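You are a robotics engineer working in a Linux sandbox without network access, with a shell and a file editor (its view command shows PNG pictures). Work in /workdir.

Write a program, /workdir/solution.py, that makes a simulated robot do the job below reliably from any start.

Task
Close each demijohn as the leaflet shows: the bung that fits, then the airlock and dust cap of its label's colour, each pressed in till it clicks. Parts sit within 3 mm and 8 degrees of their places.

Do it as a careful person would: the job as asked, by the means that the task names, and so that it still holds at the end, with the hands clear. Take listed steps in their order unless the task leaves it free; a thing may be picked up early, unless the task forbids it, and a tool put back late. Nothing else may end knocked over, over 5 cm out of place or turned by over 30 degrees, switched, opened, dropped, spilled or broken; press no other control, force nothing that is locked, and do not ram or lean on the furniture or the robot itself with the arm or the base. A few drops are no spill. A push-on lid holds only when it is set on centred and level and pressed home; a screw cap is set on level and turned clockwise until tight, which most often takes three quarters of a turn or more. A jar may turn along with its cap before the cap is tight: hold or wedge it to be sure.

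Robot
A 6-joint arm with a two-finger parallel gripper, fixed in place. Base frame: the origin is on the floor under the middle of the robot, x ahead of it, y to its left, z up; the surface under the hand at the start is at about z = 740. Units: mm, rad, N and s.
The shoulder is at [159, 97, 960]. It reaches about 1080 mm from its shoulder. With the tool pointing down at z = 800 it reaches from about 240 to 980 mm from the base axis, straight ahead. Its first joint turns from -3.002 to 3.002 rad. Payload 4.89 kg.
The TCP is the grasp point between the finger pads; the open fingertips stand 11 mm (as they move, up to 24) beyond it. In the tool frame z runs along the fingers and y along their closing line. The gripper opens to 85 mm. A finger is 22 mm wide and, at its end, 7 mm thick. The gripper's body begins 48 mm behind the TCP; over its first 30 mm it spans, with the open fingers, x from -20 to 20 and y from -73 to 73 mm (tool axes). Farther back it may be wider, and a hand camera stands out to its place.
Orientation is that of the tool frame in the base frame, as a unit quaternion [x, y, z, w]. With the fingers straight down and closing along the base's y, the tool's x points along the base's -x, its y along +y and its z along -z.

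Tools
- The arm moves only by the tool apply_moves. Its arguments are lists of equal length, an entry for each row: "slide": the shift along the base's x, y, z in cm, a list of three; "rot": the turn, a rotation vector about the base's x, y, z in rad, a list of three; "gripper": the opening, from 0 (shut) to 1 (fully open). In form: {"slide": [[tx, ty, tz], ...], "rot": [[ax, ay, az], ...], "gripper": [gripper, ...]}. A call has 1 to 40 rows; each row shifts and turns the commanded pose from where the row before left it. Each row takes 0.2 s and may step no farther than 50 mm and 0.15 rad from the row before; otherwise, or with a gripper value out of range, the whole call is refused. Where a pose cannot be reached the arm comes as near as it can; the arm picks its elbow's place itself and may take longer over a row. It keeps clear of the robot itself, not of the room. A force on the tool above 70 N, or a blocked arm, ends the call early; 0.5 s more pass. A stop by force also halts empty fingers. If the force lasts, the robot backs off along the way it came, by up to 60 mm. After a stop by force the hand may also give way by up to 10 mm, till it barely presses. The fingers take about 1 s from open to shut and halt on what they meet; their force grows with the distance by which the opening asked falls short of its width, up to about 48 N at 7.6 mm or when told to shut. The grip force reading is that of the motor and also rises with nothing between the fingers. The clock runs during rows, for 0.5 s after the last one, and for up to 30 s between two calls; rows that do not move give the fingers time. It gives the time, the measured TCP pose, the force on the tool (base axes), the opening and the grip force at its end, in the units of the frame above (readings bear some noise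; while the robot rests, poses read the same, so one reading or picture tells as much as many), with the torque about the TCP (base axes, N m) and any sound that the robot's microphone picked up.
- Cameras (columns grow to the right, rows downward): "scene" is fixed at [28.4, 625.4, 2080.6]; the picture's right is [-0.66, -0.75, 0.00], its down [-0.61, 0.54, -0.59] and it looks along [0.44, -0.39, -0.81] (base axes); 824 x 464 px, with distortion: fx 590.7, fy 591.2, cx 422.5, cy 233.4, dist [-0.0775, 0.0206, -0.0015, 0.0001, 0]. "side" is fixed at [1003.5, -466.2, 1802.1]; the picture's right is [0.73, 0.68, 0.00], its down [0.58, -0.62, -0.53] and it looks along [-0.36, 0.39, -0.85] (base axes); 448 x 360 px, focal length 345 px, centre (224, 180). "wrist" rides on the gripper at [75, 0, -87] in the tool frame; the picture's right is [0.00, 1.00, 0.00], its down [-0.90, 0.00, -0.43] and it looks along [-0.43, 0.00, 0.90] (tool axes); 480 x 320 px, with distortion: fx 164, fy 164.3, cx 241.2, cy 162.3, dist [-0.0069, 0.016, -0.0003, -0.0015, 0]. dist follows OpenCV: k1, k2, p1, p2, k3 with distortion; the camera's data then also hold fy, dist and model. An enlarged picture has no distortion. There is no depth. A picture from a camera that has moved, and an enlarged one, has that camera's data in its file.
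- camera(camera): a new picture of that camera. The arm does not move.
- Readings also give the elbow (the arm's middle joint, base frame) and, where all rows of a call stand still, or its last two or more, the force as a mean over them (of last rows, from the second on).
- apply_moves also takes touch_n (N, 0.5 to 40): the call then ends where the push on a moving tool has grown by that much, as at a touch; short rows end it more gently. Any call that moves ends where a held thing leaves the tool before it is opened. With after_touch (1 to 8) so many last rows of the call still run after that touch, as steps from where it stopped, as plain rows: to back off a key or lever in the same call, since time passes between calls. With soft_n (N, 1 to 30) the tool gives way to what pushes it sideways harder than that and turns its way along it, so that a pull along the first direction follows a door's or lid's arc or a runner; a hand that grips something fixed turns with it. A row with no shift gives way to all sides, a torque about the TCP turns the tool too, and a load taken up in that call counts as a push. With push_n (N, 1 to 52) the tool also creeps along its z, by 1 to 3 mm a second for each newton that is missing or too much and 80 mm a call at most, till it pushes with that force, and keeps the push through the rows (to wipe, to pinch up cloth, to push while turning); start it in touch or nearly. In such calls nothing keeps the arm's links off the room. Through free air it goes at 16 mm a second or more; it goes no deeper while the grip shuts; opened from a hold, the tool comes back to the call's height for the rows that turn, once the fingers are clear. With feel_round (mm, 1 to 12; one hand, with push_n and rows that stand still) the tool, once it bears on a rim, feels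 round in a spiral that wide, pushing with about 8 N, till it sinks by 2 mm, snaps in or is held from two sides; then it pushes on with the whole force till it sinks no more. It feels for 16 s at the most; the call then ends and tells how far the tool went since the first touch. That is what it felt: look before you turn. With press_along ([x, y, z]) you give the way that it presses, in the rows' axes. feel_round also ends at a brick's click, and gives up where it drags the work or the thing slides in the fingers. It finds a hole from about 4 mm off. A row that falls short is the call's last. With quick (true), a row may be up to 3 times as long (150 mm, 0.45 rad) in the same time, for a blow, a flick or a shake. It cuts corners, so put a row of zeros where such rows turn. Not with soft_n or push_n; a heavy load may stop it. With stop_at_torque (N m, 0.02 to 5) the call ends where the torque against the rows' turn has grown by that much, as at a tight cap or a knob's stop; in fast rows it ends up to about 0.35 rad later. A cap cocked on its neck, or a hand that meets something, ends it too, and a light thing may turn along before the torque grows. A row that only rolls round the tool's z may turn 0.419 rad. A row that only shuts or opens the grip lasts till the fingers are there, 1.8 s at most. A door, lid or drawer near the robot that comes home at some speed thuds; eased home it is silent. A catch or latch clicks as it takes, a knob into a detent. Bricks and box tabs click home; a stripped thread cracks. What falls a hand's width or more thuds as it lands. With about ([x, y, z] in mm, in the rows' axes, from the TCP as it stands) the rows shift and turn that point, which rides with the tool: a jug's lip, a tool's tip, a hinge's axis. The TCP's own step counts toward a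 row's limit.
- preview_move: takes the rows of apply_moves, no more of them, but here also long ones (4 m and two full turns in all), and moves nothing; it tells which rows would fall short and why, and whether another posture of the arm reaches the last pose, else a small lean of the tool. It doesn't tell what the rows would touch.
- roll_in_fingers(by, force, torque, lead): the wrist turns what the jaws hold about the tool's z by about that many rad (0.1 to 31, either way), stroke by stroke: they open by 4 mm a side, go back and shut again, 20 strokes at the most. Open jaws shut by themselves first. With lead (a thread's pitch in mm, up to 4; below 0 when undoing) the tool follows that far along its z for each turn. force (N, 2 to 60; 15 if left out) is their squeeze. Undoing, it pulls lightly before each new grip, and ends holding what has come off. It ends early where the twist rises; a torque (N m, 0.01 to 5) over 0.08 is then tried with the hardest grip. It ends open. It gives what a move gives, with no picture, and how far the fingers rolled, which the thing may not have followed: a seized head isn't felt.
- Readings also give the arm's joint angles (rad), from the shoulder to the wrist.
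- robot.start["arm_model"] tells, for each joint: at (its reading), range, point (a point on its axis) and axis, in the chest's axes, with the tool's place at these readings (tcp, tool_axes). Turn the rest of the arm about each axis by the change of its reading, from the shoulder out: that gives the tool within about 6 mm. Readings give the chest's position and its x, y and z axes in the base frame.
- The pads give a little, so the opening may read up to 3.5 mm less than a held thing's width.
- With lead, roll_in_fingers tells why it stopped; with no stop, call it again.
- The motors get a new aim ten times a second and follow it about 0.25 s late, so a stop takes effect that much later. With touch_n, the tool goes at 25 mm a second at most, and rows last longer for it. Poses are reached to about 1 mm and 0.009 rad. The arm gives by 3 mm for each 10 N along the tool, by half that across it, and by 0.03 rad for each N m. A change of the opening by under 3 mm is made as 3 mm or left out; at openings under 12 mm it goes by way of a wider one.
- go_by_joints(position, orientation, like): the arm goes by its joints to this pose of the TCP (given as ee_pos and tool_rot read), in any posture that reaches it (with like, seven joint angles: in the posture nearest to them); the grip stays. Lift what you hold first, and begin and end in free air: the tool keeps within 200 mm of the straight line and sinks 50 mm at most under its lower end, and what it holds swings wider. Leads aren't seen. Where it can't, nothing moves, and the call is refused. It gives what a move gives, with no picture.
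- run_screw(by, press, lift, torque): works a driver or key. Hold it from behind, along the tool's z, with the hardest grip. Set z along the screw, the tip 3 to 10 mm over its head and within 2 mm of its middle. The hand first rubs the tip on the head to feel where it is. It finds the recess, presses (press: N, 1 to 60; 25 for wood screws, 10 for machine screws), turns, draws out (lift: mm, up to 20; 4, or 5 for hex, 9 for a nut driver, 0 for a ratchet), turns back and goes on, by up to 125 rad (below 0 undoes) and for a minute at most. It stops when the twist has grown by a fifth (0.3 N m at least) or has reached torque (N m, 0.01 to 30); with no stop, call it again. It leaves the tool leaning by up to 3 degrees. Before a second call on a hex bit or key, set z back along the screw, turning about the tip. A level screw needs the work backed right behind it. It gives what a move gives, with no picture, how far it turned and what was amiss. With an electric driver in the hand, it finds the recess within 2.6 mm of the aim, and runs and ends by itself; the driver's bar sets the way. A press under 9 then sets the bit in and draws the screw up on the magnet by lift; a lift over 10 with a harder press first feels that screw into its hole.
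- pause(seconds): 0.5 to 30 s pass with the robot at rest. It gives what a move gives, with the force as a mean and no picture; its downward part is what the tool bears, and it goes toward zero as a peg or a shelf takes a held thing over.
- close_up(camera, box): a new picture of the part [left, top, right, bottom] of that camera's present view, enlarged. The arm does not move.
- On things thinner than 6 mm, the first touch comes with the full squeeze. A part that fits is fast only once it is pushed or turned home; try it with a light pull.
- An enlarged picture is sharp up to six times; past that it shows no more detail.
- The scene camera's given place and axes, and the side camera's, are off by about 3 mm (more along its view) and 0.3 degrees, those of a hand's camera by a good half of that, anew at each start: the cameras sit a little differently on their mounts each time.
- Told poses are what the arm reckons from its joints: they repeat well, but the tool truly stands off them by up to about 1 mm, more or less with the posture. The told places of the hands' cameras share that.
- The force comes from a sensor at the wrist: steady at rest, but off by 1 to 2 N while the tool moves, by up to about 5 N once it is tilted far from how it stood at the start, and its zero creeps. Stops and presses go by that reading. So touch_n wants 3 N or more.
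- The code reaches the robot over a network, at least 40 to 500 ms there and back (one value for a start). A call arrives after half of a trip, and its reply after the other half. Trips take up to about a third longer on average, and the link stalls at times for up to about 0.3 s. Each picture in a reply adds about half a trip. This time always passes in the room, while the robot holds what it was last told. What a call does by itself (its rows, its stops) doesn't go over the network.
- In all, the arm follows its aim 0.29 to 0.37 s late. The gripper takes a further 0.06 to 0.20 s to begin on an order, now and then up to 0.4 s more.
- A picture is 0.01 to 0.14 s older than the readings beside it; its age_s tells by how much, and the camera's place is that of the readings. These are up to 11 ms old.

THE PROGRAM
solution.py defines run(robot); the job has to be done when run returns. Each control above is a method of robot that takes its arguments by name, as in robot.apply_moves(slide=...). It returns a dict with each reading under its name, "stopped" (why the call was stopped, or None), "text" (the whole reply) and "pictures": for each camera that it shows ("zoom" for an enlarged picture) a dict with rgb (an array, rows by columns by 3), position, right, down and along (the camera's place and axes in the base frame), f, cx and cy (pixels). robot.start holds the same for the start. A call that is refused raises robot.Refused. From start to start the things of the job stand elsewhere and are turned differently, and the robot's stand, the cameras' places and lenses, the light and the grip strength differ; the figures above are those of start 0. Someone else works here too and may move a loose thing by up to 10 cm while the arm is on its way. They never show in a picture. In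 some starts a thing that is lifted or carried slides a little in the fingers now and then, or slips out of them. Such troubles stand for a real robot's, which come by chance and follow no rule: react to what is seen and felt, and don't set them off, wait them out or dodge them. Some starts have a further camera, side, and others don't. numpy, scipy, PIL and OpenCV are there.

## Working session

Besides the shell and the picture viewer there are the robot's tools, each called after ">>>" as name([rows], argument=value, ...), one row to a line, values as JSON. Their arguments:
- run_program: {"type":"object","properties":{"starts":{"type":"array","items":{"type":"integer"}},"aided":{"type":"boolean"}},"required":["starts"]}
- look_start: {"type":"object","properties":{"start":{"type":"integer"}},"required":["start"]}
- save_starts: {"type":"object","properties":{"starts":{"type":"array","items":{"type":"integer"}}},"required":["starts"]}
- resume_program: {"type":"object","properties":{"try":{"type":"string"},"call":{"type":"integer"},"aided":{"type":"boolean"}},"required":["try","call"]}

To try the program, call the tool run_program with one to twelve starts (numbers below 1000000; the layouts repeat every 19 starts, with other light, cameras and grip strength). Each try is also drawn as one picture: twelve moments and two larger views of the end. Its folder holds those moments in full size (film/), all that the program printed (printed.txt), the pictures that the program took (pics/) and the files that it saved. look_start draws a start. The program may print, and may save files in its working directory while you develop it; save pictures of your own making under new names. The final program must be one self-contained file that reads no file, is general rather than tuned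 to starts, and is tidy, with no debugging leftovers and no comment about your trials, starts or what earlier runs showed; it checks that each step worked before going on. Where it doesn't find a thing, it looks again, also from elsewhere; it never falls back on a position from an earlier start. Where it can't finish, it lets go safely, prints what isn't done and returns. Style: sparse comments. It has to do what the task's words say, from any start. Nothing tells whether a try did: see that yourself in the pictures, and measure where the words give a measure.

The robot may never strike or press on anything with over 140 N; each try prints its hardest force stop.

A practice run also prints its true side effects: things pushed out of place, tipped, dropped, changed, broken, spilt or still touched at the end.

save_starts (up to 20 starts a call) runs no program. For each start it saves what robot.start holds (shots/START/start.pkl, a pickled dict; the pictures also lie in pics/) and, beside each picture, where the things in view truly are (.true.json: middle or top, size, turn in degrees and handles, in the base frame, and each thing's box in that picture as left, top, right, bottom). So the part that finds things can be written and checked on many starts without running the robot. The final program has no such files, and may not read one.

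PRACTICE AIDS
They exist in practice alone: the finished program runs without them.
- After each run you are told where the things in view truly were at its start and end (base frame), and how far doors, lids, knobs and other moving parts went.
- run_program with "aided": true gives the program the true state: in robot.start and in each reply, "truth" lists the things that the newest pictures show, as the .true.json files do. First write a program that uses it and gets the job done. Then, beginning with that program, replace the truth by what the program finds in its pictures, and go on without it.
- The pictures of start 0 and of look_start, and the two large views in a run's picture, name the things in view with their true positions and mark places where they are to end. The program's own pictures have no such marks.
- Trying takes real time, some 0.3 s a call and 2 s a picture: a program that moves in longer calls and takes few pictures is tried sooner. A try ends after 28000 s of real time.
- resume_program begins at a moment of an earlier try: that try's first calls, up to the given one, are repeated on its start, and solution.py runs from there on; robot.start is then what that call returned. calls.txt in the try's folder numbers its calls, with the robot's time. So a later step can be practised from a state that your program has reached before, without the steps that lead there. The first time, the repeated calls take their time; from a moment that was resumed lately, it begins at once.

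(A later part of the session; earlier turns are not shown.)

View /workdir/my/m.png

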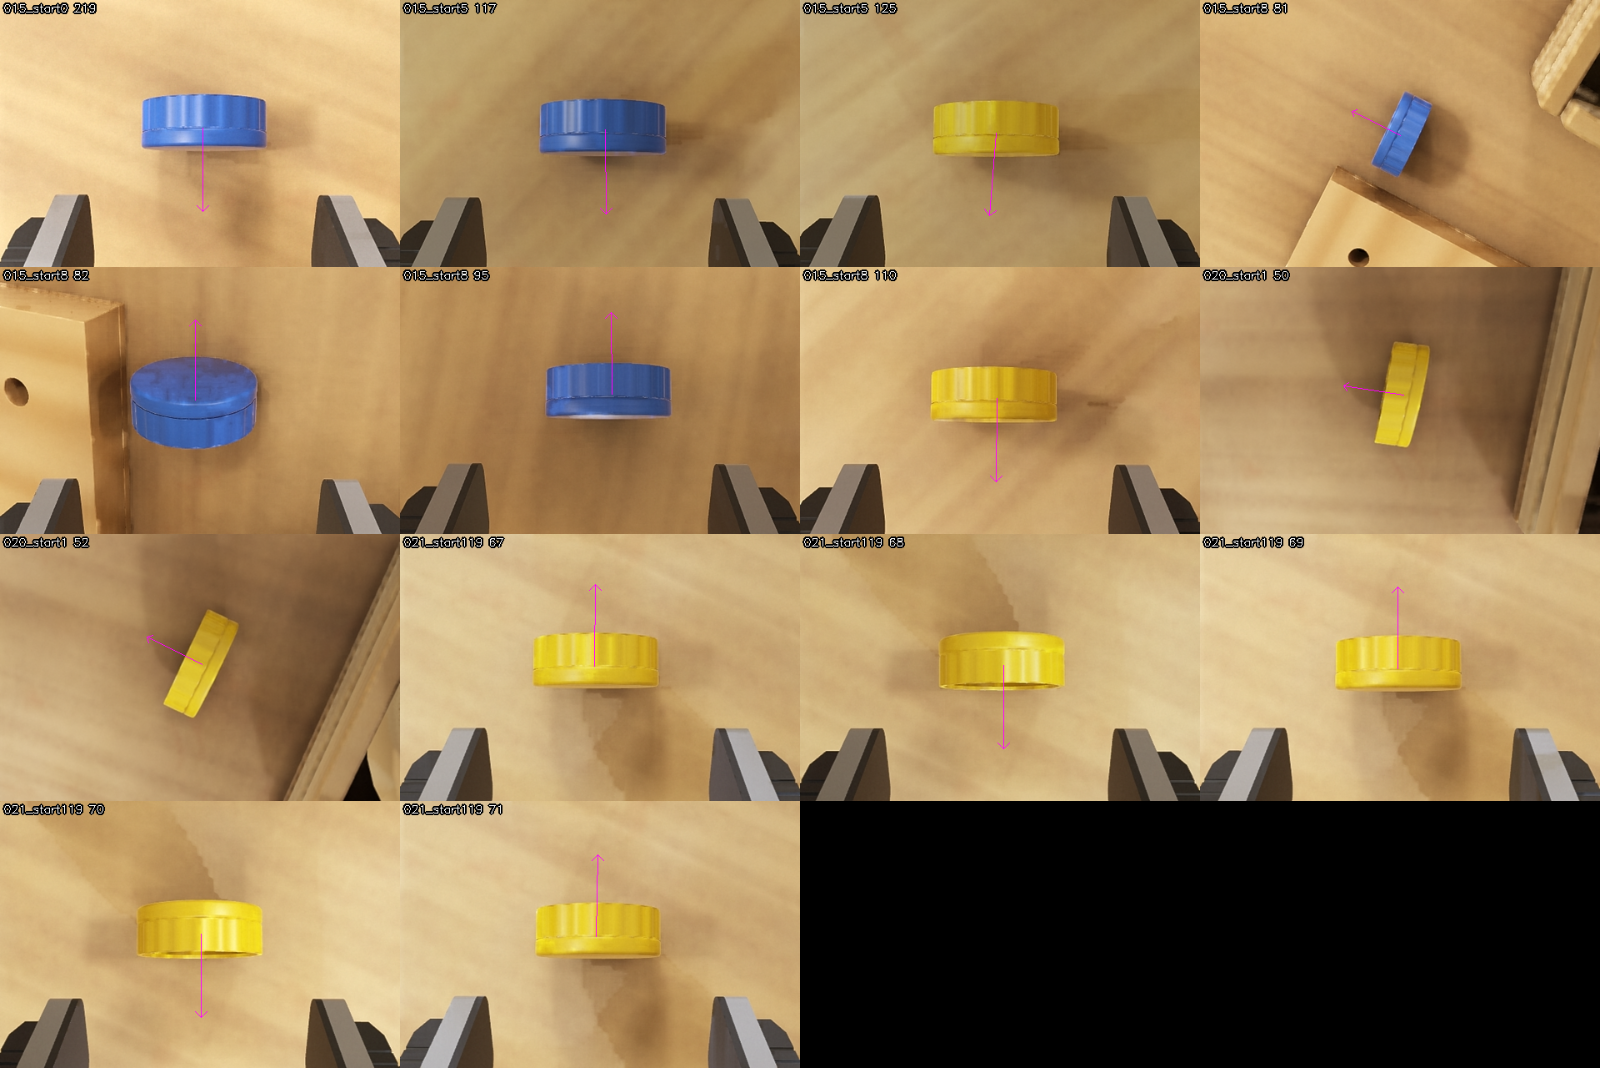

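```bash
cd /workdir; wc -l dev/*.py; cat dev/build.sh; cat dev/a_geom.py dev/b_arm.py
```

```text
   200 dev/a_geom.py
   156 dev/b_arm.py
   302 dev/c_room.py
   355 dev/d_vision.py
    19 dev/e1.py
    39 dev/e2.py
    62 dev/e3.py
   558 dev/e_job.py
     2 dev/ed.py
  1439 dev/last_solution.py
    24 dev/lint.py
    10 dev/m1.py
    46 dev/m2.py
    13 dev/mont.py
   247 dev/old_e_job.py
    88 dev/old_z_aided.py
    17 dev/show.py
    12 dev/t3.py
    16 dev/t_all.py
    20 dev/t_b1.py
    10 dev/t_c1.py
    44 dev/t_c2.py
    16 dev/t_c3.py
    23 dev/t_cap.py
     9 dev/t_col.py
    32 dev/t_col2.py
    15 dev/t_col3.py
    14 dev/t_col4.py
    21 dev/t_col5.py
    48 dev/t_common.py
     7 dev/t_d1.py
    14 dev/t_f1.py
    19 dev/t_g1.py
    14 dev/t_g2.py
    21 dev/t_g3.py
    16 dev/t_h1.py
    17 dev/t_i1.py
    10 dev/t_k1.py
    18 dev/t_links.py
    10 dev/t_n1.py
    24 dev/t_n2.py
    17 dev/t_over.py
    27 dev/t_over2.py
    35 dev/t_plan.py
    12 dev/t_plan2.py
    13 dev/t_plan3.py
    26 dev/t_r1.py
     9 dev/t_r2.py
    13 dev/t_r3.py
    21 dev/t_route.py
    28 dev/t_route2.py
    18 dev/t_s1.py
    18 dev/t_s2.py
    14 dev/t_s3.py
    12 dev/t_v1.py
     7 dev/t_v2.py
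    15 dev/t_v3.py
    28 dev/t_v4.py
     9 dev/t_v5.py
    55 dev/x_lib.py
    88 dev/z_aided.py
    84 dev/z_spy.py
  4576 total
#!/bin/bash
cd /workdir/dev
if [ "$1" = final ]; then cat a_geom.py b_arm.py c_room.py d_vision.py e_job.py | grep -v 'self\.log(' > ../solution.py
else cat a_geom.py b_arm.py c_room.py d_vision.py e_job.py z_spy.py > ../solution.py; fi
python3 -c "import ast;ast.parse(open('/workdir/solution.py').read())"; wc -l ../solution.py
"""Close three demijohns: first the bungs, then the airlocks, then the dust caps.

Lengths are in mm. Every part is a solid of revolution; its pose is its middle and its axis,
which points from the end that goes in first to the top.
"""
import contextlib
import itertools
from dataclasses import dataclass, field

import cv2
import numpy as np
from scipy import ndimage
from scipy.spatial.transform import Rotation

RANDOM = np.random.default_rng(0)
UP = np.array([0.0, 0.0, 1.0])
TOOL_DOWN = np.diag([-1.0, 1.0, -1.0])
FULL_GAP = 85.0
FINGER_HALF_WIDTH = 11.0
FINGER_THICKNESS = 7.0
PLAY = 14.0                         # by which the fingers open wider than what they take
LINK_RADIUS = 50.0                  # of the forearm and the wrist, with a margin
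MAST = np.array([-81.0, -170.0])    # the post on the robot's own stand
MAST_KEEP_OFF = 50.0
TABLE_Z = 740.0
NECK_HEIGHT = 196.0
NECK_PITCH = 125.0
NECK_BORES = (16.3, 13.5, 10.9)     # radii
BODY_RADIUS = 55.5
LABEL_BELOW_RIM = 96.0
CRATE_HALF = np.array([195.0, 70.0])
CRATE_HEIGHT = 78.0
CRATE_END_HEIGHT = 93.0
BLOCK_HALF = np.array([100.0, 30.0])
BLOCK_HEIGHT = 24.0
BLOCK_PITCH = 70.0
LEAFLET_SIZE = np.array([424.0, 305.0])
LEAFLET_LEAN = np.radians(29.5)
BUNG_LEAN = np.radians(16)          # of a bung that lies on the rims of both its head and its plug
STACK_HEIGHTS = {"bung": 15.0, "airlock": 65.0, "cap": 70.0}    # over the rim, in the order of fitting
WOOD_SATURATION = 0.48
COLOURS = {  # hue in degrees, saturation, least value
    "wood": ((24, 46), (0.3, 0.76), 0.22),
    "green": ((85, 170), (0.24, 1), 0.15),
    "glass": ((50, 170), (0.1, 0.7), 0.1),
    "red": ((-15, 11), (0.55, 1), 0.15),
    "yellow": ((41, 62), (0.66, 1), 0.3),
    "blue": ((200, 250), (0.3, 1), 0.15),
    "orange": ((8, 26), (0.64, 1), 0.2),
    "white": ((0, 360), (0, 0.25), 0.42),
    "tan": ((26, 47), (0.3, 0.8), 0.2),
}


class Trouble(Exception):
    """A step did not work; the caller may try it again."""


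class Lost(Trouble):
    """A part is nowhere to be seen."""


class Shape:
    """A solid of revolution, given by its cross-section as (station along the axis, radius) corners."""

    CELL = 0.25

    def __init__(self, corners, colour):
        self.corners, self.colour = np.array(corners, float), colour
        self.half, self.radius = np.abs(self.corners).max(0)
        self.size = np.hypot(self.half, self.radius)
        self.section = np.zeros((2 * int(self.half / self.CELL) + 9, int(self.radius / self.CELL) + 5), np.uint8)
        cv2.fillPoly(self.section, [self.cells(*self.corners.T)[::-1].T.copy()], 1)
        self.core = cv2.erode(self.section, np.ones((5, 5)))

    def cells(self, station, radius):
        rows, columns = self.section.shape
        return np.array([np.clip(station / self.CELL + rows / 2, 0, rows - 1),
                         np.clip(radius / self.CELL + 0.5, 0, columns - 1)], np.int32)

    def depth(self, axis):
        """How far its lowest point lies below its middle."""
        return (self.corners @ [-axis[2], np.hypot(axis[0], axis[1])]).max()

    def covers(self, points, axis, section):
        """Which points, given from the middle, lie in the solid."""
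        station = points @ axis
        radius = np.sqrt(np.maximum((points * points).sum(-1) - station ** 2, 0))
        return section[tuple(self.cells(station, radius))] > 0

    def edges(self, axis, eye):
        """Points on the rims and the outline that an eye sees, with their directions; all from the middle."""
        first, second = across(axis)
        bearing, off_axis = np.arctan2(eye @ second, eye @ first), np.hypot(eye @ first, eye @ second)
        points, tangents = [], []

        def spoke(angle):
            return np.multiply.outer(np.cos(angle), first) + np.multiply.outer(np.sin(angle), second)

        for (s, r), (next_s, next_r) in zip(self.corners, np.roll(self.corners, -1, 0)):
            angles = np.linspace(0, 2 * np.pi, int(14 * np.sqrt(r)), endpoint=False)
            points.append(s * axis + r * spoke(angles))
            tangents.append(spoke(angles + np.pi / 2))
            if next_s - s > 3:
                cosine = (r + (next_r - r) / (next_s - s) * (eye @ axis - s)) / max(off_axis, 1e-6)
                for angle in bearing + np.array([-1, 1]) * np.arccos(cosine) if abs(cosine) < 1 else ():
                    a, b = s * axis + r * spoke(angle), next_s * axis + next_r * spoke(angle)
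                    points.append(np.linspace(a, b, int((next_s - s) / 1.2) + 2)[1:-1])
                    tangents.append(np.tile(unit(b - a), (len(points[-1]), 1)))
        points, tangents = np.vstack(points), np.vstack(tangents)
        sight = points[:, None] + np.geomspace(0.8, 2 * self.size, 30)[:, None] * unit(eye - points)[:, None]
        seen = ~self.covers(sight, axis, self.core).any(1)
        return points[seen], tangents[seen]


@dataclass(eq=False)
class Part:
    name: str
    kind: str
    shape: Shape
    grip_at: float      # station where the pads take it
    bare_to: float      # the fingers have to stay above this station while it goes in
    sinks: float        # how far its lower end goes below the rim that takes it
    soft: bool = False
    telltale: tuple = None      # station and radius of a ring that shows only when it stands upside down
    centre: np.ndarray = None
    axis: np.ndarray = None
    last_seen: np.ndarray = None
    shunned: list = field(default_factory=list)     # hand orientations with which a grasp failed
    mistaken: list = field(default_factory=list)    # places where it seemed to be and was not
    blocked: bool = False       # no grasp was found for it since it was last held
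    doubted: bool = False       # it was put down because it wasn't clear how it sat in the fingers
    clicks_before: int = 0
    inserted: bool = False
    home: bool = False

    def __post_init__(self):
        self.half, self.radius, self.colour = self.shape.half, self.shape.radius, self.shape.colour


def make_parts():
    parts = []
    for name, colour, head, plug in (("rubber", "orange", 19.75, 16.2), ("cork", "tan", 17.1, 13.5),
                                     ("silicone", "white", 14.45, 11.0)):
        corners = ((-15, 4.4), (-15, plug - 1.3), (-12.5, plug), (0, plug), (0, head), (15, head), (15, 6), (13.3, 4.4))
        parts.append(Part(f"{name} bung", "bung", Shape(corners, colour), 8, -5, 15, name != "cork", corners[1]))
    for colour in ("red", "yellow", "blue"):
        corners = ((-35, 0), (-35, 3), (-33, 3.8), (-15, 3.8), (-15, 9.5), (-7, 16), (35, 16), (35, 14.8), (34.9, 0))
        parts.append(Part(f"{colour} airlock", "airlock", Shape(corners, colour), 15, -10, 20))
        corners = ((-5.7, 16.3), (-7, 17.7), (-7, 18.9), (6.25, 18.9), (7, 18.4), (7, 0), (2, 0), (2, 16.3))
        parts.append(Part(f"{colour} dust cap", "cap", Shape(corners, colour), 3, -30, 9, False, corners[0]))
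    return parts


def make_lips():
    """The rims of the three necks, the widest first."""
    return [Shape(((-2.5, bore), (-2.5, bore + 7.4), (0, bore + 6.1), (0, bore + 2)), "lip") for bore in NECK_BORES]


def length(v):
    return np.linalg.norm(v, axis=-1)


def unit(v):
    v = np.asarray(v, float)
    return v / np.maximum(length(v), 1e-9)[..., None]


def turn(vector):
    return Rotation.from_rotvec(vector).as_matrix()


def heading(angle):
    angle = np.asarray(angle, float)
    return np.stack([np.cos(angle), np.sin(angle), 0 * angle], -1)


def across(axis):
    """Two unit vectors square to the axis; the first one is level."""
    first = unit(np.cross(UP, axis)) if abs(axis[2]) < 0.999 else np.array([1.0, 0.0, 0.0])
    second = unit(np.cross(axis, first))
    return np.cross(second, axis), second


def swing(a, b):
    """The smallest turn that takes direction a to direction b."""
    return Rotation.align_vectors([b], [a])[0].as_matrix()


def grid(middle, half, cell):
    """Points of a level square round a middle."""
    steps = np.arange(-half, half + cell / 2, cell)
    return middle + np.stack(np.meshgrid(steps, steps, [0.0], indexing="ij"), -1)[:, :, 0]


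def tip_depth(gap):
    """How far the fingertips stand beyond the TCP at this opening."""
    return np.sqrt(57.0 ** 2 - (gap / 2 - 5.5) ** 2) - 32.7


class Kinematics:
    """Closed-form model of the arm, in the posture that it starts in (elbow up)."""

    def __init__(self, start):
        model = start["arm_model"]
        point = np.array(model["point"], float)
        side, wrist_axis, tool_axis = (np.array(model["axis"][i]) for i in (1, 5, 6))

        def in_plane(v):
            return length(v - (v @ side) * side)

        self.base = point[0] + start["chest position"]
        self.upper = in_plane(point[3] - point[1])
        self.fore = in_plane(point[4] - point[3])
        self.offsets = [(point[i] - point[0]) @ side for i in (1, 4, 5)]
        self.wrist = abs((point[6] - point[5]) @ wrist_axis)
        self.hand = (np.array(model["tcp"]) - point[5]) @ tool_axis
        self.limits = np.delete(np.array(model["range"], float), 2, axis=0) + [0.06, -0.06]
        self.limits[2, 0] = 0.18
        self.limits[4] = [0.4, 2.52]

    def inverse(self, p, R):
        """Joint angles for tool poses, and how far inside the limits they are (negative: out of reach)."""
        x, z = R[..., 0], R[..., 2]
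        w = p - self.base - self.hand * z
        reach = np.maximum(np.hypot(w[..., 0], w[..., 1]), self.offsets[2] + 1)
        q1 = np.arctan2(w[..., 1], w[..., 0]) - np.arcsin(self.offsets[2] / reach)
        out, side = heading(q1), heading(q1 + np.pi / 2)
        q5 = np.arccos(np.clip((z * side).sum(-1), -1, 1))
        pitch = np.arctan2(-(z * out).sum(-1), -z[..., 2])
        link = np.cos(pitch)[..., None] * out - np.sin(pitch)[..., None] * UP
        q6 = np.arctan2((R[..., 1] * link).sum(-1), -(x * link).sum(-1))
        w = w - self.wrist * link
        r, h = (w * out).sum(-1), w[..., 2]
        bend = (r * r + h * h - self.upper ** 2 - self.fore ** 2) / (2 * self.upper * self.fore)
        q3 = np.arccos(np.clip(bend, -1, 1))
        q2 = np.arctan2(r, h) - np.arctan2(self.fore * np.sin(q3), self.upper + self.fore * np.cos(q3))
        q = np.stack(np.broadcast_arrays(q1, q2, q3, q2 + q3 - pitch, q5, q6), -1)
        return q, np.minimum(q - self.limits[:, 0], self.limits[:, 1] - q).min(-1)

    def forward(self, q):
        """Tool poses, and the ends of the forearm and of the wrist's links."""
        q2, q3, q4, q5, q6 = (q[..., i, None] for i in range(1, 6))
        out, side = heading(q[..., 0]), heading(q[..., 0] + np.pi / 2)

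        def leaning(angle):
            return np.sin(angle) * out + np.cos(angle) * UP

        elbow = self.base + self.upper * leaning(q2) + self.offsets[1] * side
        wrist1 = elbow + self.fore * leaning(q2 + q3)
        wrist2 = wrist1 + (self.offsets[2] - self.offsets[1]) * side
        link = leaning(q2 + q3 - q4 + np.pi / 2)
        z = side * np.cos(q5) - leaning(q2 + q3 - q4) * np.sin(q5)
        x = -link * np.cos(q6) - np.cross(z, link) * np.sin(q6)
        wrist3 = wrist2 + self.wrist * link
        links = ((elbow, wrist1 + 30 * leaning(q2 + q3), 23), (wrist1 - 22 * side, wrist2, 7),
                 (wrist2 - 22 * link, wrist3, 6))
        return wrist3 + self.hand * z, np.stack([x, np.cross(z, x), z], -1), links

    def balls(self, q, gap, load=()):
        """The arm, the hand and its load as balls: their middles and radii."""
        p, R, links = self.forward(q)
        tip = tip_depth(gap)
        hand = [(0, 0, -z, 41) for z in np.linspace(108, self.hand + 22, 7)]
        hand += [(0, 0, -72, 24), (80, 0, -99, 24), (55, 0, -120, 15), (-38, 0, -105, 27), (-38, 0, -130, 27), *load]
        for s in (-1, 1):
            hand += [(x, s * (gap / 2 + 3.5), tip - z, 5.5) for x in (-6.5, 6.5) for z in (4, 14, 24)]
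            hand += [(0, s * (gap / 2 + 10), tip - 36, 14), (0, s * (gap * 0.4 + 20), tip - 58, 21),
                     (0, s * 46, -80, 24)]
        hand = np.array(hand, float)
        middles = [p[..., None, :] + hand[:, :3] @ np.swapaxes(R, -1, -2)]
        for a, b, count in links:
            middles.append(a[..., None, :] + np.linspace(0, 1, count)[:, None] * (b - a)[..., None, :])
        middles = np.concatenate(middles, -2)
        return middles, np.r_[hand[:, 3], np.full(middles.shape[-2] - len(hand), LINK_RADIUS)]


class Arm:
    """Moves the robot and keeps its latest readings."""

    def __init__(self, robot, kinematics):
        self.robot, self.model = robot, kinematics
        self.opening = FULL_GAP
        self.clicks = 0
        self.note(robot.start)

    def note(self, reply):
        self.p = np.array(reply["ee_pos"], float)
        self.R = Rotation.from_quat(reply["tool_rot"]).as_matrix()
        self.force = np.array(reply.get("mean force", reply["force"]), float)
        self.gap, self.squeeze = reply["finger_gap"], reply["finger_force"]
        self.stopped = reply["stopped"]
        self.clicks += any(word in str(reply.get("heard", "")) for word in ("snap", "click"))

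    @property
    def joints(self):
        return self.model.inverse(self.p, self.R)[0]

    def rows(self, slides, turns, **options):
        """Make these steps and come to rest; False if something stopped the move."""
        slides = np.vstack([slides, np.zeros((2, 3))]) / 10
        turns = np.vstack([turns, np.zeros((2, 3))])
        for i in range(0, len(slides), 40):
            chunk = slides[i:i + 40].tolist()
            self.note(self.robot.apply_moves(slide=chunk, rot=turns[i:i + 40].tolist(),
                                             gripper=[self.opening / FULL_GAP] * len(chunk), **options))
            if self.stopped:
                return False
        return True

    def stay(self, **options):
        self.rows(np.zeros(3), np.zeros(3), **options)

    def follow(self, waypoints):
        """Go through joint waypoints, easing in and out at each."""
        path = [waypoints[0][None]]
        for a, b in zip(waypoints, waypoints[1:]):
            p, R, _ = self.model.forward(np.linspace(a, b, 20))
            angle = (Rotation.from_matrix(R[1:]) * Rotation.from_matrix(R[:-1]).inv()).magnitude()
            longest = max(length(np.diff(p, axis=0)).max() / 42, angle.max() / 0.13) * 19
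            if longest > 0.005:
                count = int(longest) + 3
                speed = np.r_[np.minimum(1, np.minimum(np.arange(count) + 1, count - np.arange(count)) / 2.5), 0.4]
                path.append(a + (np.cumsum(speed) / speed.sum())[:, None] * (b - a))
        p, R, _ = self.model.forward(np.vstack(path))
        if len(p) < 2:
            return
        R = Rotation.from_matrix(R)
        if not self.rows(np.diff(p, axis=0), (R[1:] * R[:-1].inv()).as_rotvec()):
            raise Trouble(f"the move was stopped ({self.stopped})")
        if length(self.p - p[-1]) > 8:
            raise Trouble("the arm fell short of its aim")

    def line(self, p, R=None, step=20, **options):
        """Go straight to a pose; False if something stopped the move."""
        spin = Rotation.from_matrix((self.R if R is None else R) @ self.R.T).as_rotvec()
        count = int(max(length(p - self.p) / step, length(spin) / 0.08)) + 1
        return self.rows(np.tile((p - self.p) / count, (count, 1)), np.tile(spin / count, (count, 1)), **options)

    def reach(self, p, R=None, within=1.5):
        """Go straight to a pose and correct till the hand is that near."""
        for _ in range(4):
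            if not self.line(p, R):
                raise Trouble(f"the move was stopped ({self.stopped})")
            if length(self.p - p) < within:
                return
            R = None
        if length(self.p - p) > 5:
            raise Trouble("the arm fell short of its aim")

    def fingers(self, opening):
        if opening != self.opening:
            self.opening = opening
            self.stay()
```

```bash
cd /workdir; cat dev/c_room.py
```

```text
@dataclass(eq=False)
class Demijohn:
    rim: np.ndarray     # middle of the neck's top
    lip: Shape = None
    colour: str = ""
    fitted: list = field(default_factory=list)

    @property
    def stack(self):
        """The height of what has been put on it."""
        return sum(2 * part.half - part.sinks for part in self.fitted)

    @property
    def top(self):
        return self.rim + self.stack * UP


def outside(excess):
    """Distance to a solid, from how far a point lies beyond each of its bounds; negative within it."""
    return length(np.maximum(excess, 0)) + np.minimum(excess.max(-1), 0)


def to_box(points, centre, along, half, height):
    """Distance to a box that stands on the table."""
    d = points - centre
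    flat = np.stack([d @ along, d @ np.cross(UP, along)], -1)
    return outside(np.concatenate([np.abs(flat) - half, d[..., 2:] - height], -1))


def to_cylinder(points, centre, axis, radius, half):
    d = points - centre
    station = d @ axis
    off_axis = np.sqrt(np.maximum((d * d).sum(-1) - station ** 2, 0))
    return outside(np.stack([off_axis - radius, np.abs(station) - half], -1))


def to_leaflet(points, foot, along):
    """Distance to the wedge that the leaflet and its stand fill."""
    d = points - foot
    back, up = d @ np.cross(along, UP), d[..., 2]
    sine, cosine, (width, height) = np.sin(LEAFLET_LEAN), np.cos(LEAFLET_LEAN), LEAFLET_SIZE
    side = np.max([up * sine - back * cosine, up - height * cosine, back - height * sine - 20], 0)
    return outside(np.stack([np.abs(d @ along) - width / 2, side], -1))


class Room:
    """What is known to stand on the table."""

    CELL = 10.0
    HALF = 900.0

    def __init__(self, parts):
        self.parts = parts
        self.table = TABLE_Z
        self.jars = []
        self.crate = None       # middle on the table, long direction
        self.block = None
        self.leaflet = None
        self.to_unknown = None  # maps round the crate: distance to other tall things, and to the table's edge
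        self.to_edge = None
        self.least_stack = 0.0  # for planning ahead: height that is taken to stand on each neck

    def on_map(self, image, points):
        cells = ((points - self.crate[0])[..., :2] + self.HALF) / self.CELL
        return ndimage.map_coordinates(image, cells.reshape(-1, 2).T, order=1, mode="nearest").reshape(cells.shape[:-1])

    @property
    def back(self):
        """The level direction across the crate that leads away from the robot."""
        back = np.cross(self.crate[1], UP)
        return back * np.sign(back @ self.crate[0])

    def chart(self, views):
        """Map the bare table; what hides it from all views is taken for a tall thing or a wall."""
        floor = grid(self.crate[0], self.HALF, self.CELL)
        seen = np.any([view.shows(view.project(floor)) for view in views], 0)
        wood = np.any([ndimage.binary_opening(view.sample(view.mask("wood"), floor) > 0.5, iterations=2)
                       for view in views], 0)
        self.to_unknown = None
        bare = ndimage.binary_closing(wood | (self.distance(floor, loose=False) < 30), np.ones((7, 7)))
        regions = ndimage.label(bare)[0]
        bare = regions == regions[len(floor) // 2, len(floor) // 2]
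        unknown = seen & ~bare & (ndimage.binary_fill_holes(bare) | ((floor - self.crate[0]) @ self.back > 0))
        self.to_edge = ndimage.distance_transform_edt(bare) * self.CELL
        self.to_unknown = ndimage.distance_transform_edt(~unknown) * self.CELL - 10 if unknown.any() else None

    def over_crate(self, points):
        return to_box(points, *self.crate, CRATE_HALF, 1000) < 25

    def hazard(self, points):
        """How bad it is to carry a part here: high up, over the demijohns, near the table's edge or far out."""
        height = np.maximum(points[..., 2] - self.table, 0) / 100
        edge = np.clip(1 - self.on_map(self.to_edge, points) / 160, 0, 1)
        far = np.clip(length(points[..., :2]) / 100 - 9, 0, 1)
        return 1 + height * (1 + 2 * self.over_crate(points) + 4 * edge + far)

    def hides(self, eye, point):
        """Whether a fixed thing is in the line of sight."""
        return self.distance(np.linspace(point, eye, 120), loose=False).min() < 0

    def distance(self, points, skip=None, loose=True):
        """Distance from points to the nearest thing, the table's top left aside."""
        best = np.minimum(length(points[..., :2] - MAST) - MAST_KEEP_OFF, 300.0)
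        if self.to_unknown is not None:
            above = np.maximum(points[..., 2] - self.table - 300, 0)
            best = np.minimum(best, np.hypot(self.on_map(self.to_unknown, points), above))
        if self.leaflet is not None:
            best = np.minimum(best, to_leaflet(points, *self.leaflet) - 3)
        if self.crate is not None:
            middle, along = self.crate
            best = np.minimum(best, to_box(points, middle, along, CRATE_HALF, CRATE_HEIGHT))
            for end in middle + np.outer([-1, 1], along) * (CRATE_HALF[0] - 6):
                best = np.minimum(best, to_box(points, end, along, (6, CRATE_HALF[1]), CRATE_END_HEIGHT))
        if self.block is not None and loose:
            best = np.minimum(best, to_box(points, *self.block, BLOCK_HALF, BLOCK_HEIGHT))
        for jar in self.jars:
            r = length((points - jar.rim)[..., :2])
            z = points[..., 2] - jar.rim[2]
            best = np.minimum(best, np.maximum(np.maximum(r - 57, z + 20), (r + z - 5) * 0.707))
            if jar is not skip:
                half = max(jar.stack, self.least_stack) / 2
                best = np.minimum(best, to_cylinder(points, jar.rim + (half - 15) * UP, UP, 22, half + 15))
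        for part in self.parts if loose else ():
            if part is not skip and part.centre is not None:
                best = np.minimum(best, to_cylinder(points, part.centre, part.axis, part.radius, part.half))
        return best

    def clearance(self, balls, skip=None):
        """Smallest distance from the balls to anything; fingertips and load may come down to the table."""
        middles, radii = balls
        gaps = self.distance(middles, skip) - radii
        over = np.where(radii > 20, middles[..., 2] - radii - self.table, np.inf)
        return np.minimum(gaps, over).min(-1)


@dataclass
class Hold:
    """A part's pose in the tool frame, and its width between the pads."""
    centre: np.ndarray
    axis: np.ndarray
    width: float

    @property
    def gap(self):
        return self.width + PLAY

    @property
    def by_ends(self):
        return abs(self.axis[1]) > 0.7

    def balls(self, part):
        stations = np.linspace(-1, 1, 5) * max(part.half - 8, 0)
        return [(*(self.centre + s * self.axis), min(part.radius + 1, 20)) for s in stations]


class Planner:
    """Chooses grasps, hand poses and paths that are in reach and clear of things."""

    def __init__(self, kinematics, room):
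        self.arm, self.room = kinematics, room

    def rate(self, p, R, offsets, gap, skip=None):
        """Joints, clearance and reach margin of poses, the worst over some offsets from each."""
        q, margin = self.arm.inverse(p[:, None] + offsets, R[:, None])
        margin = margin.min(1)
        clear = np.full(len(p), -1.0)
        usable = margin > 0
        if usable.any():
            clear[usable] = self.room.clearance(self.arm.balls(q[usable], gap), skip).min(1)
        return q[:, 0], clear, margin

    @staticmethod
    def penalty(clear, margin):
        cost = 12 / np.maximum(clear, 0.1) + 3 * np.maximum(0.25 - margin, 0)
        return np.where((clear > 3) & (margin > 0), cost, np.inf)

    def tips_clear(self, p, R, gap):
        corner = FINGER_HALF_WIDTH * abs(R[2, 0]) + (gap / 2 + FINGER_THICKNESS) * abs(R[2, 1])
        return p[2] + tip_depth(gap - 14) * R[2, 2] - corner > self.room.table - 1

    @staticmethod
    def approaches(part):
        """Hand orientations that fit a part, their slants from its axis, and which of them take it by its ends."""
        first, second = across(part.axis)
        lying = abs(part.axis[2]) < 0.7
        rolls = -90 * np.sign(second[2]) + np.arange(-48, 49, 6) if lying else np.arange(0, 360, 10)
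        slants = np.r_[np.arange(0, 181, 5), [-90] if lying else []]
        roll, slant, flip = (a.reshape(-1, 1) for a in np.meshgrid(np.radians(rolls), np.radians(slants), (1, -1)))
        by_ends, slant = slant < 0, np.abs(slant)
        side = np.cos(roll) * first + np.sin(roll) * second
        z = np.sin(slant) * side - np.cos(slant) * part.axis
        y = flip * np.where(by_ends, part.axis, np.cross(part.axis, side))
        usable = (z[:, 2] < -0.65) & (np.abs(y[:, 2]) < 0.51)
        return np.stack([np.cross(y, z), y, z], -1)[usable], slant[usable, 0], by_ends[usable, 0]

    def grasps(self, part):
        """Ways to take the part, best first: (cost, position, orientation, hold)."""
        R, slant, by_ends = self.approaches(part)
        width = 2 * np.where(by_ends, part.half, part.radius)
        rise = np.abs(R[:, 2])
        inverted = part.axis[2] < -0.7
        grip = part.centre + np.where(by_ends, 0, part.half - 14 if inverted else part.grip_at)[:, None] * part.axis
        low = grip[:, 2] - FINGER_HALF_WIDTH * rise[:, 0] - ((width + PLAY) / 2 + FINGER_THICKNESS) * rise[:, 1]
        beyond = np.minimum((low - self.room.table - 2.5) / rise[:, 2], 15)
        bare = (part.grip_at - part.bare_to - FINGER_HALF_WIDTH * np.sin(slant)) / np.maximum(np.cos(slant), 0.01)
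        beyond = np.minimum(beyond, bare)
        cost = np.arccos(np.minimum(rise[:, 2], 1)) * (1.5 if abs(part.axis[2]) > 0.7 else 0.3)
        cost += 4 * rise[:, 1] + 0.1 * np.maximum(7 - beyond, 0) + 2.5 * by_ends
        if inverted:    # only a leaning hand can lay it on its side
            cost += 3 * (rise[:, 2] > 0.72)
        for failed in part.shunned:
            cost += 7.5 * np.maximum(np.einsum("nij,ij->n", R, failed) - 2.6, 0)
        found = []
        for aside in (0, -5, 5):    # off the pads' middle only where nothing else fits
            p = grip + (beyond - tip_depth(width))[:, None] * R[:, :, 2] + aside * R[:, :, 0]
            for span in np.unique(width):
                chosen = np.flatnonzero((beyond > 2.5) & (width == span))
                offsets = -np.array([0, 25, 55])[None, :, None] * R[chosen, None, :, 2]
                q, clear, margin = self.rate(p[chosen], R[chosen], offsets, span + PLAY, part)
                total = cost[chosen] + self.penalty(clear, margin) + 0.1 * np.abs(q[:, 5]) + 0.1 * abs(aside)
                found += [(value, p[i], R[i], Hold(R[i].T @ (part.centre - p[i]), R[i].T @ part.axis, span))
                          for value, i in zip(total, chosen) if np.isfinite(value)]
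            if found and not aside:
                break
        return sorted(found, key=lambda grasp: grasp[0])

    def puts(self, hold, centre, axis, skip=None, near=None):
        """The best hand pose that brings the held part to this place and direction: (cost, p, R)."""
        R = turn(np.radians(np.arange(0, 360, 10))[:, None] * axis) @ swing(hold.axis, axis)
        p = centre - R @ hold.centre
        offsets = np.stack([0 * p, 0 * p + 35 * UP, -45 * R[:, :, 2]], 1)
        q, clear, margin = self.rate(p, R, offsets, hold.gap, skip)
        cost = self.penalty(clear, margin) + 0.3 * np.abs(q[:, 4] - np.pi / 2) + 0.1 * np.abs(q[:, 5])
        if near is not None:
            cost = cost + 0.15 * np.abs(q - near).max(1)
        best = np.argmin(cost)
        return cost[best], p[best], R[best]

    def exits(self, q, loaded):
        """Short ways from a pose into free air, as TCP places; of each list the first that is clear will do."""
        p, R, _ = self.arm.forward(q)
        inward = -unit((p - self.arm.base) * [1, 1, 0])
        for back, rise in itertools.product((0, 70), (50, 110, 170, 240, 320)):
            out = p - back * R[:, 2]
            yield [[out] * (back > 0) + [out + rise * UP + pull * inward] for pull in (0, 50, 110, 180)]
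        if loaded and self.room.over_crate(p):
            (crate, along), back = self.room.crate, self.room.back
            for side, height in itertools.product((-1, 1), (105, 150, 210)):
                beside = [p + (side * off - (p - crate) @ back) * back for off in (130, 170, 220)]
                ways = [[point, np.r_[point[:2], self.room.table + height]] for point in beside]
                yield ways
                for corner in (-270, 270) if side < 0 else ():
                    yield [[high, low, low + (corner - (p - crate) @ along) * along] for high, low in ways]

    def effort(self, chain, loaded):
        """The length of a way; with a load it counts more where a fall would do more harm."""
        if len(chain) < 2:
            return 0.0
        p = self.arm.forward(np.vstack([np.linspace(a, b, 12) for a, b in zip(chain, chain[1:])]))[0]
        weight = self.room.hazard((p[1:] + p[:-1]) / 2) if loaded else 1.0
        return (length(np.diff(p, axis=0)) * weight).sum() + 20 * len(chain)

    def route(self, start, goal, gap, load=(), skip=None):
        """Joint waypoints from start to goal, round or over what is in the way."""
        loaded = len(load) > 0

        def leg(a, b):
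            steps = int(np.abs(b - a).max() / 0.025) + 2
            return self.room.clearance(self.arm.balls(np.linspace(a, b, steps), gap, load), skip)

        def chains(q):
            own, R = leg(q, q)[0], self.arm.forward(q)[1]
            found = [[q]]
            for ways in self.exits(q, loaded):
                for way in ways:
                    joints, margin = self.arm.inverse(np.array(way), R)
                    chain = [q, *joints]
                    if margin.min() > -0.02 and min(leg(a, b).min() for a, b in zip(chain, joints)) > min(own - 3, 12):
                        found.append(chain)
                        break
            return found, own

        (outs, own_start), (ins, own_goal) = chains(start), chains(goal)
        routes = []
        for out, into in itertools.product(outs, ins):
            reshaped = np.r_[out[-1][0], into[-1][1:]]      # from here on only the first joint turns
            for middle in [[], [reshaped]][:1 + loaded]:
                routes.append((out + middle + into[::-1], [out[-1], *middle, into[-1]]))
        best, best_clear = None, 4.0
        for route, unchecked in sorted(routes, key=lambda candidate: self.effort(candidate[0], loaded)):
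            clear = np.concatenate([leg(a, b) for a, b in zip(unchecked, unchecked[1:])])
            ramp = 5.0 * np.arange(len(clear))
            first, last = min(own_start, clear[0]) - 2, min(own_goal, clear[-1]) - 2
            if (clear >= np.minimum(30, np.minimum(first + ramp, last + ramp[::-1]))).all():
                return route
            if clear.min() > best_clear:
                best, best_clear = route, clear.min()
        if best is None:
            raise Trouble("there is no clear way for the arm")
        return best
```

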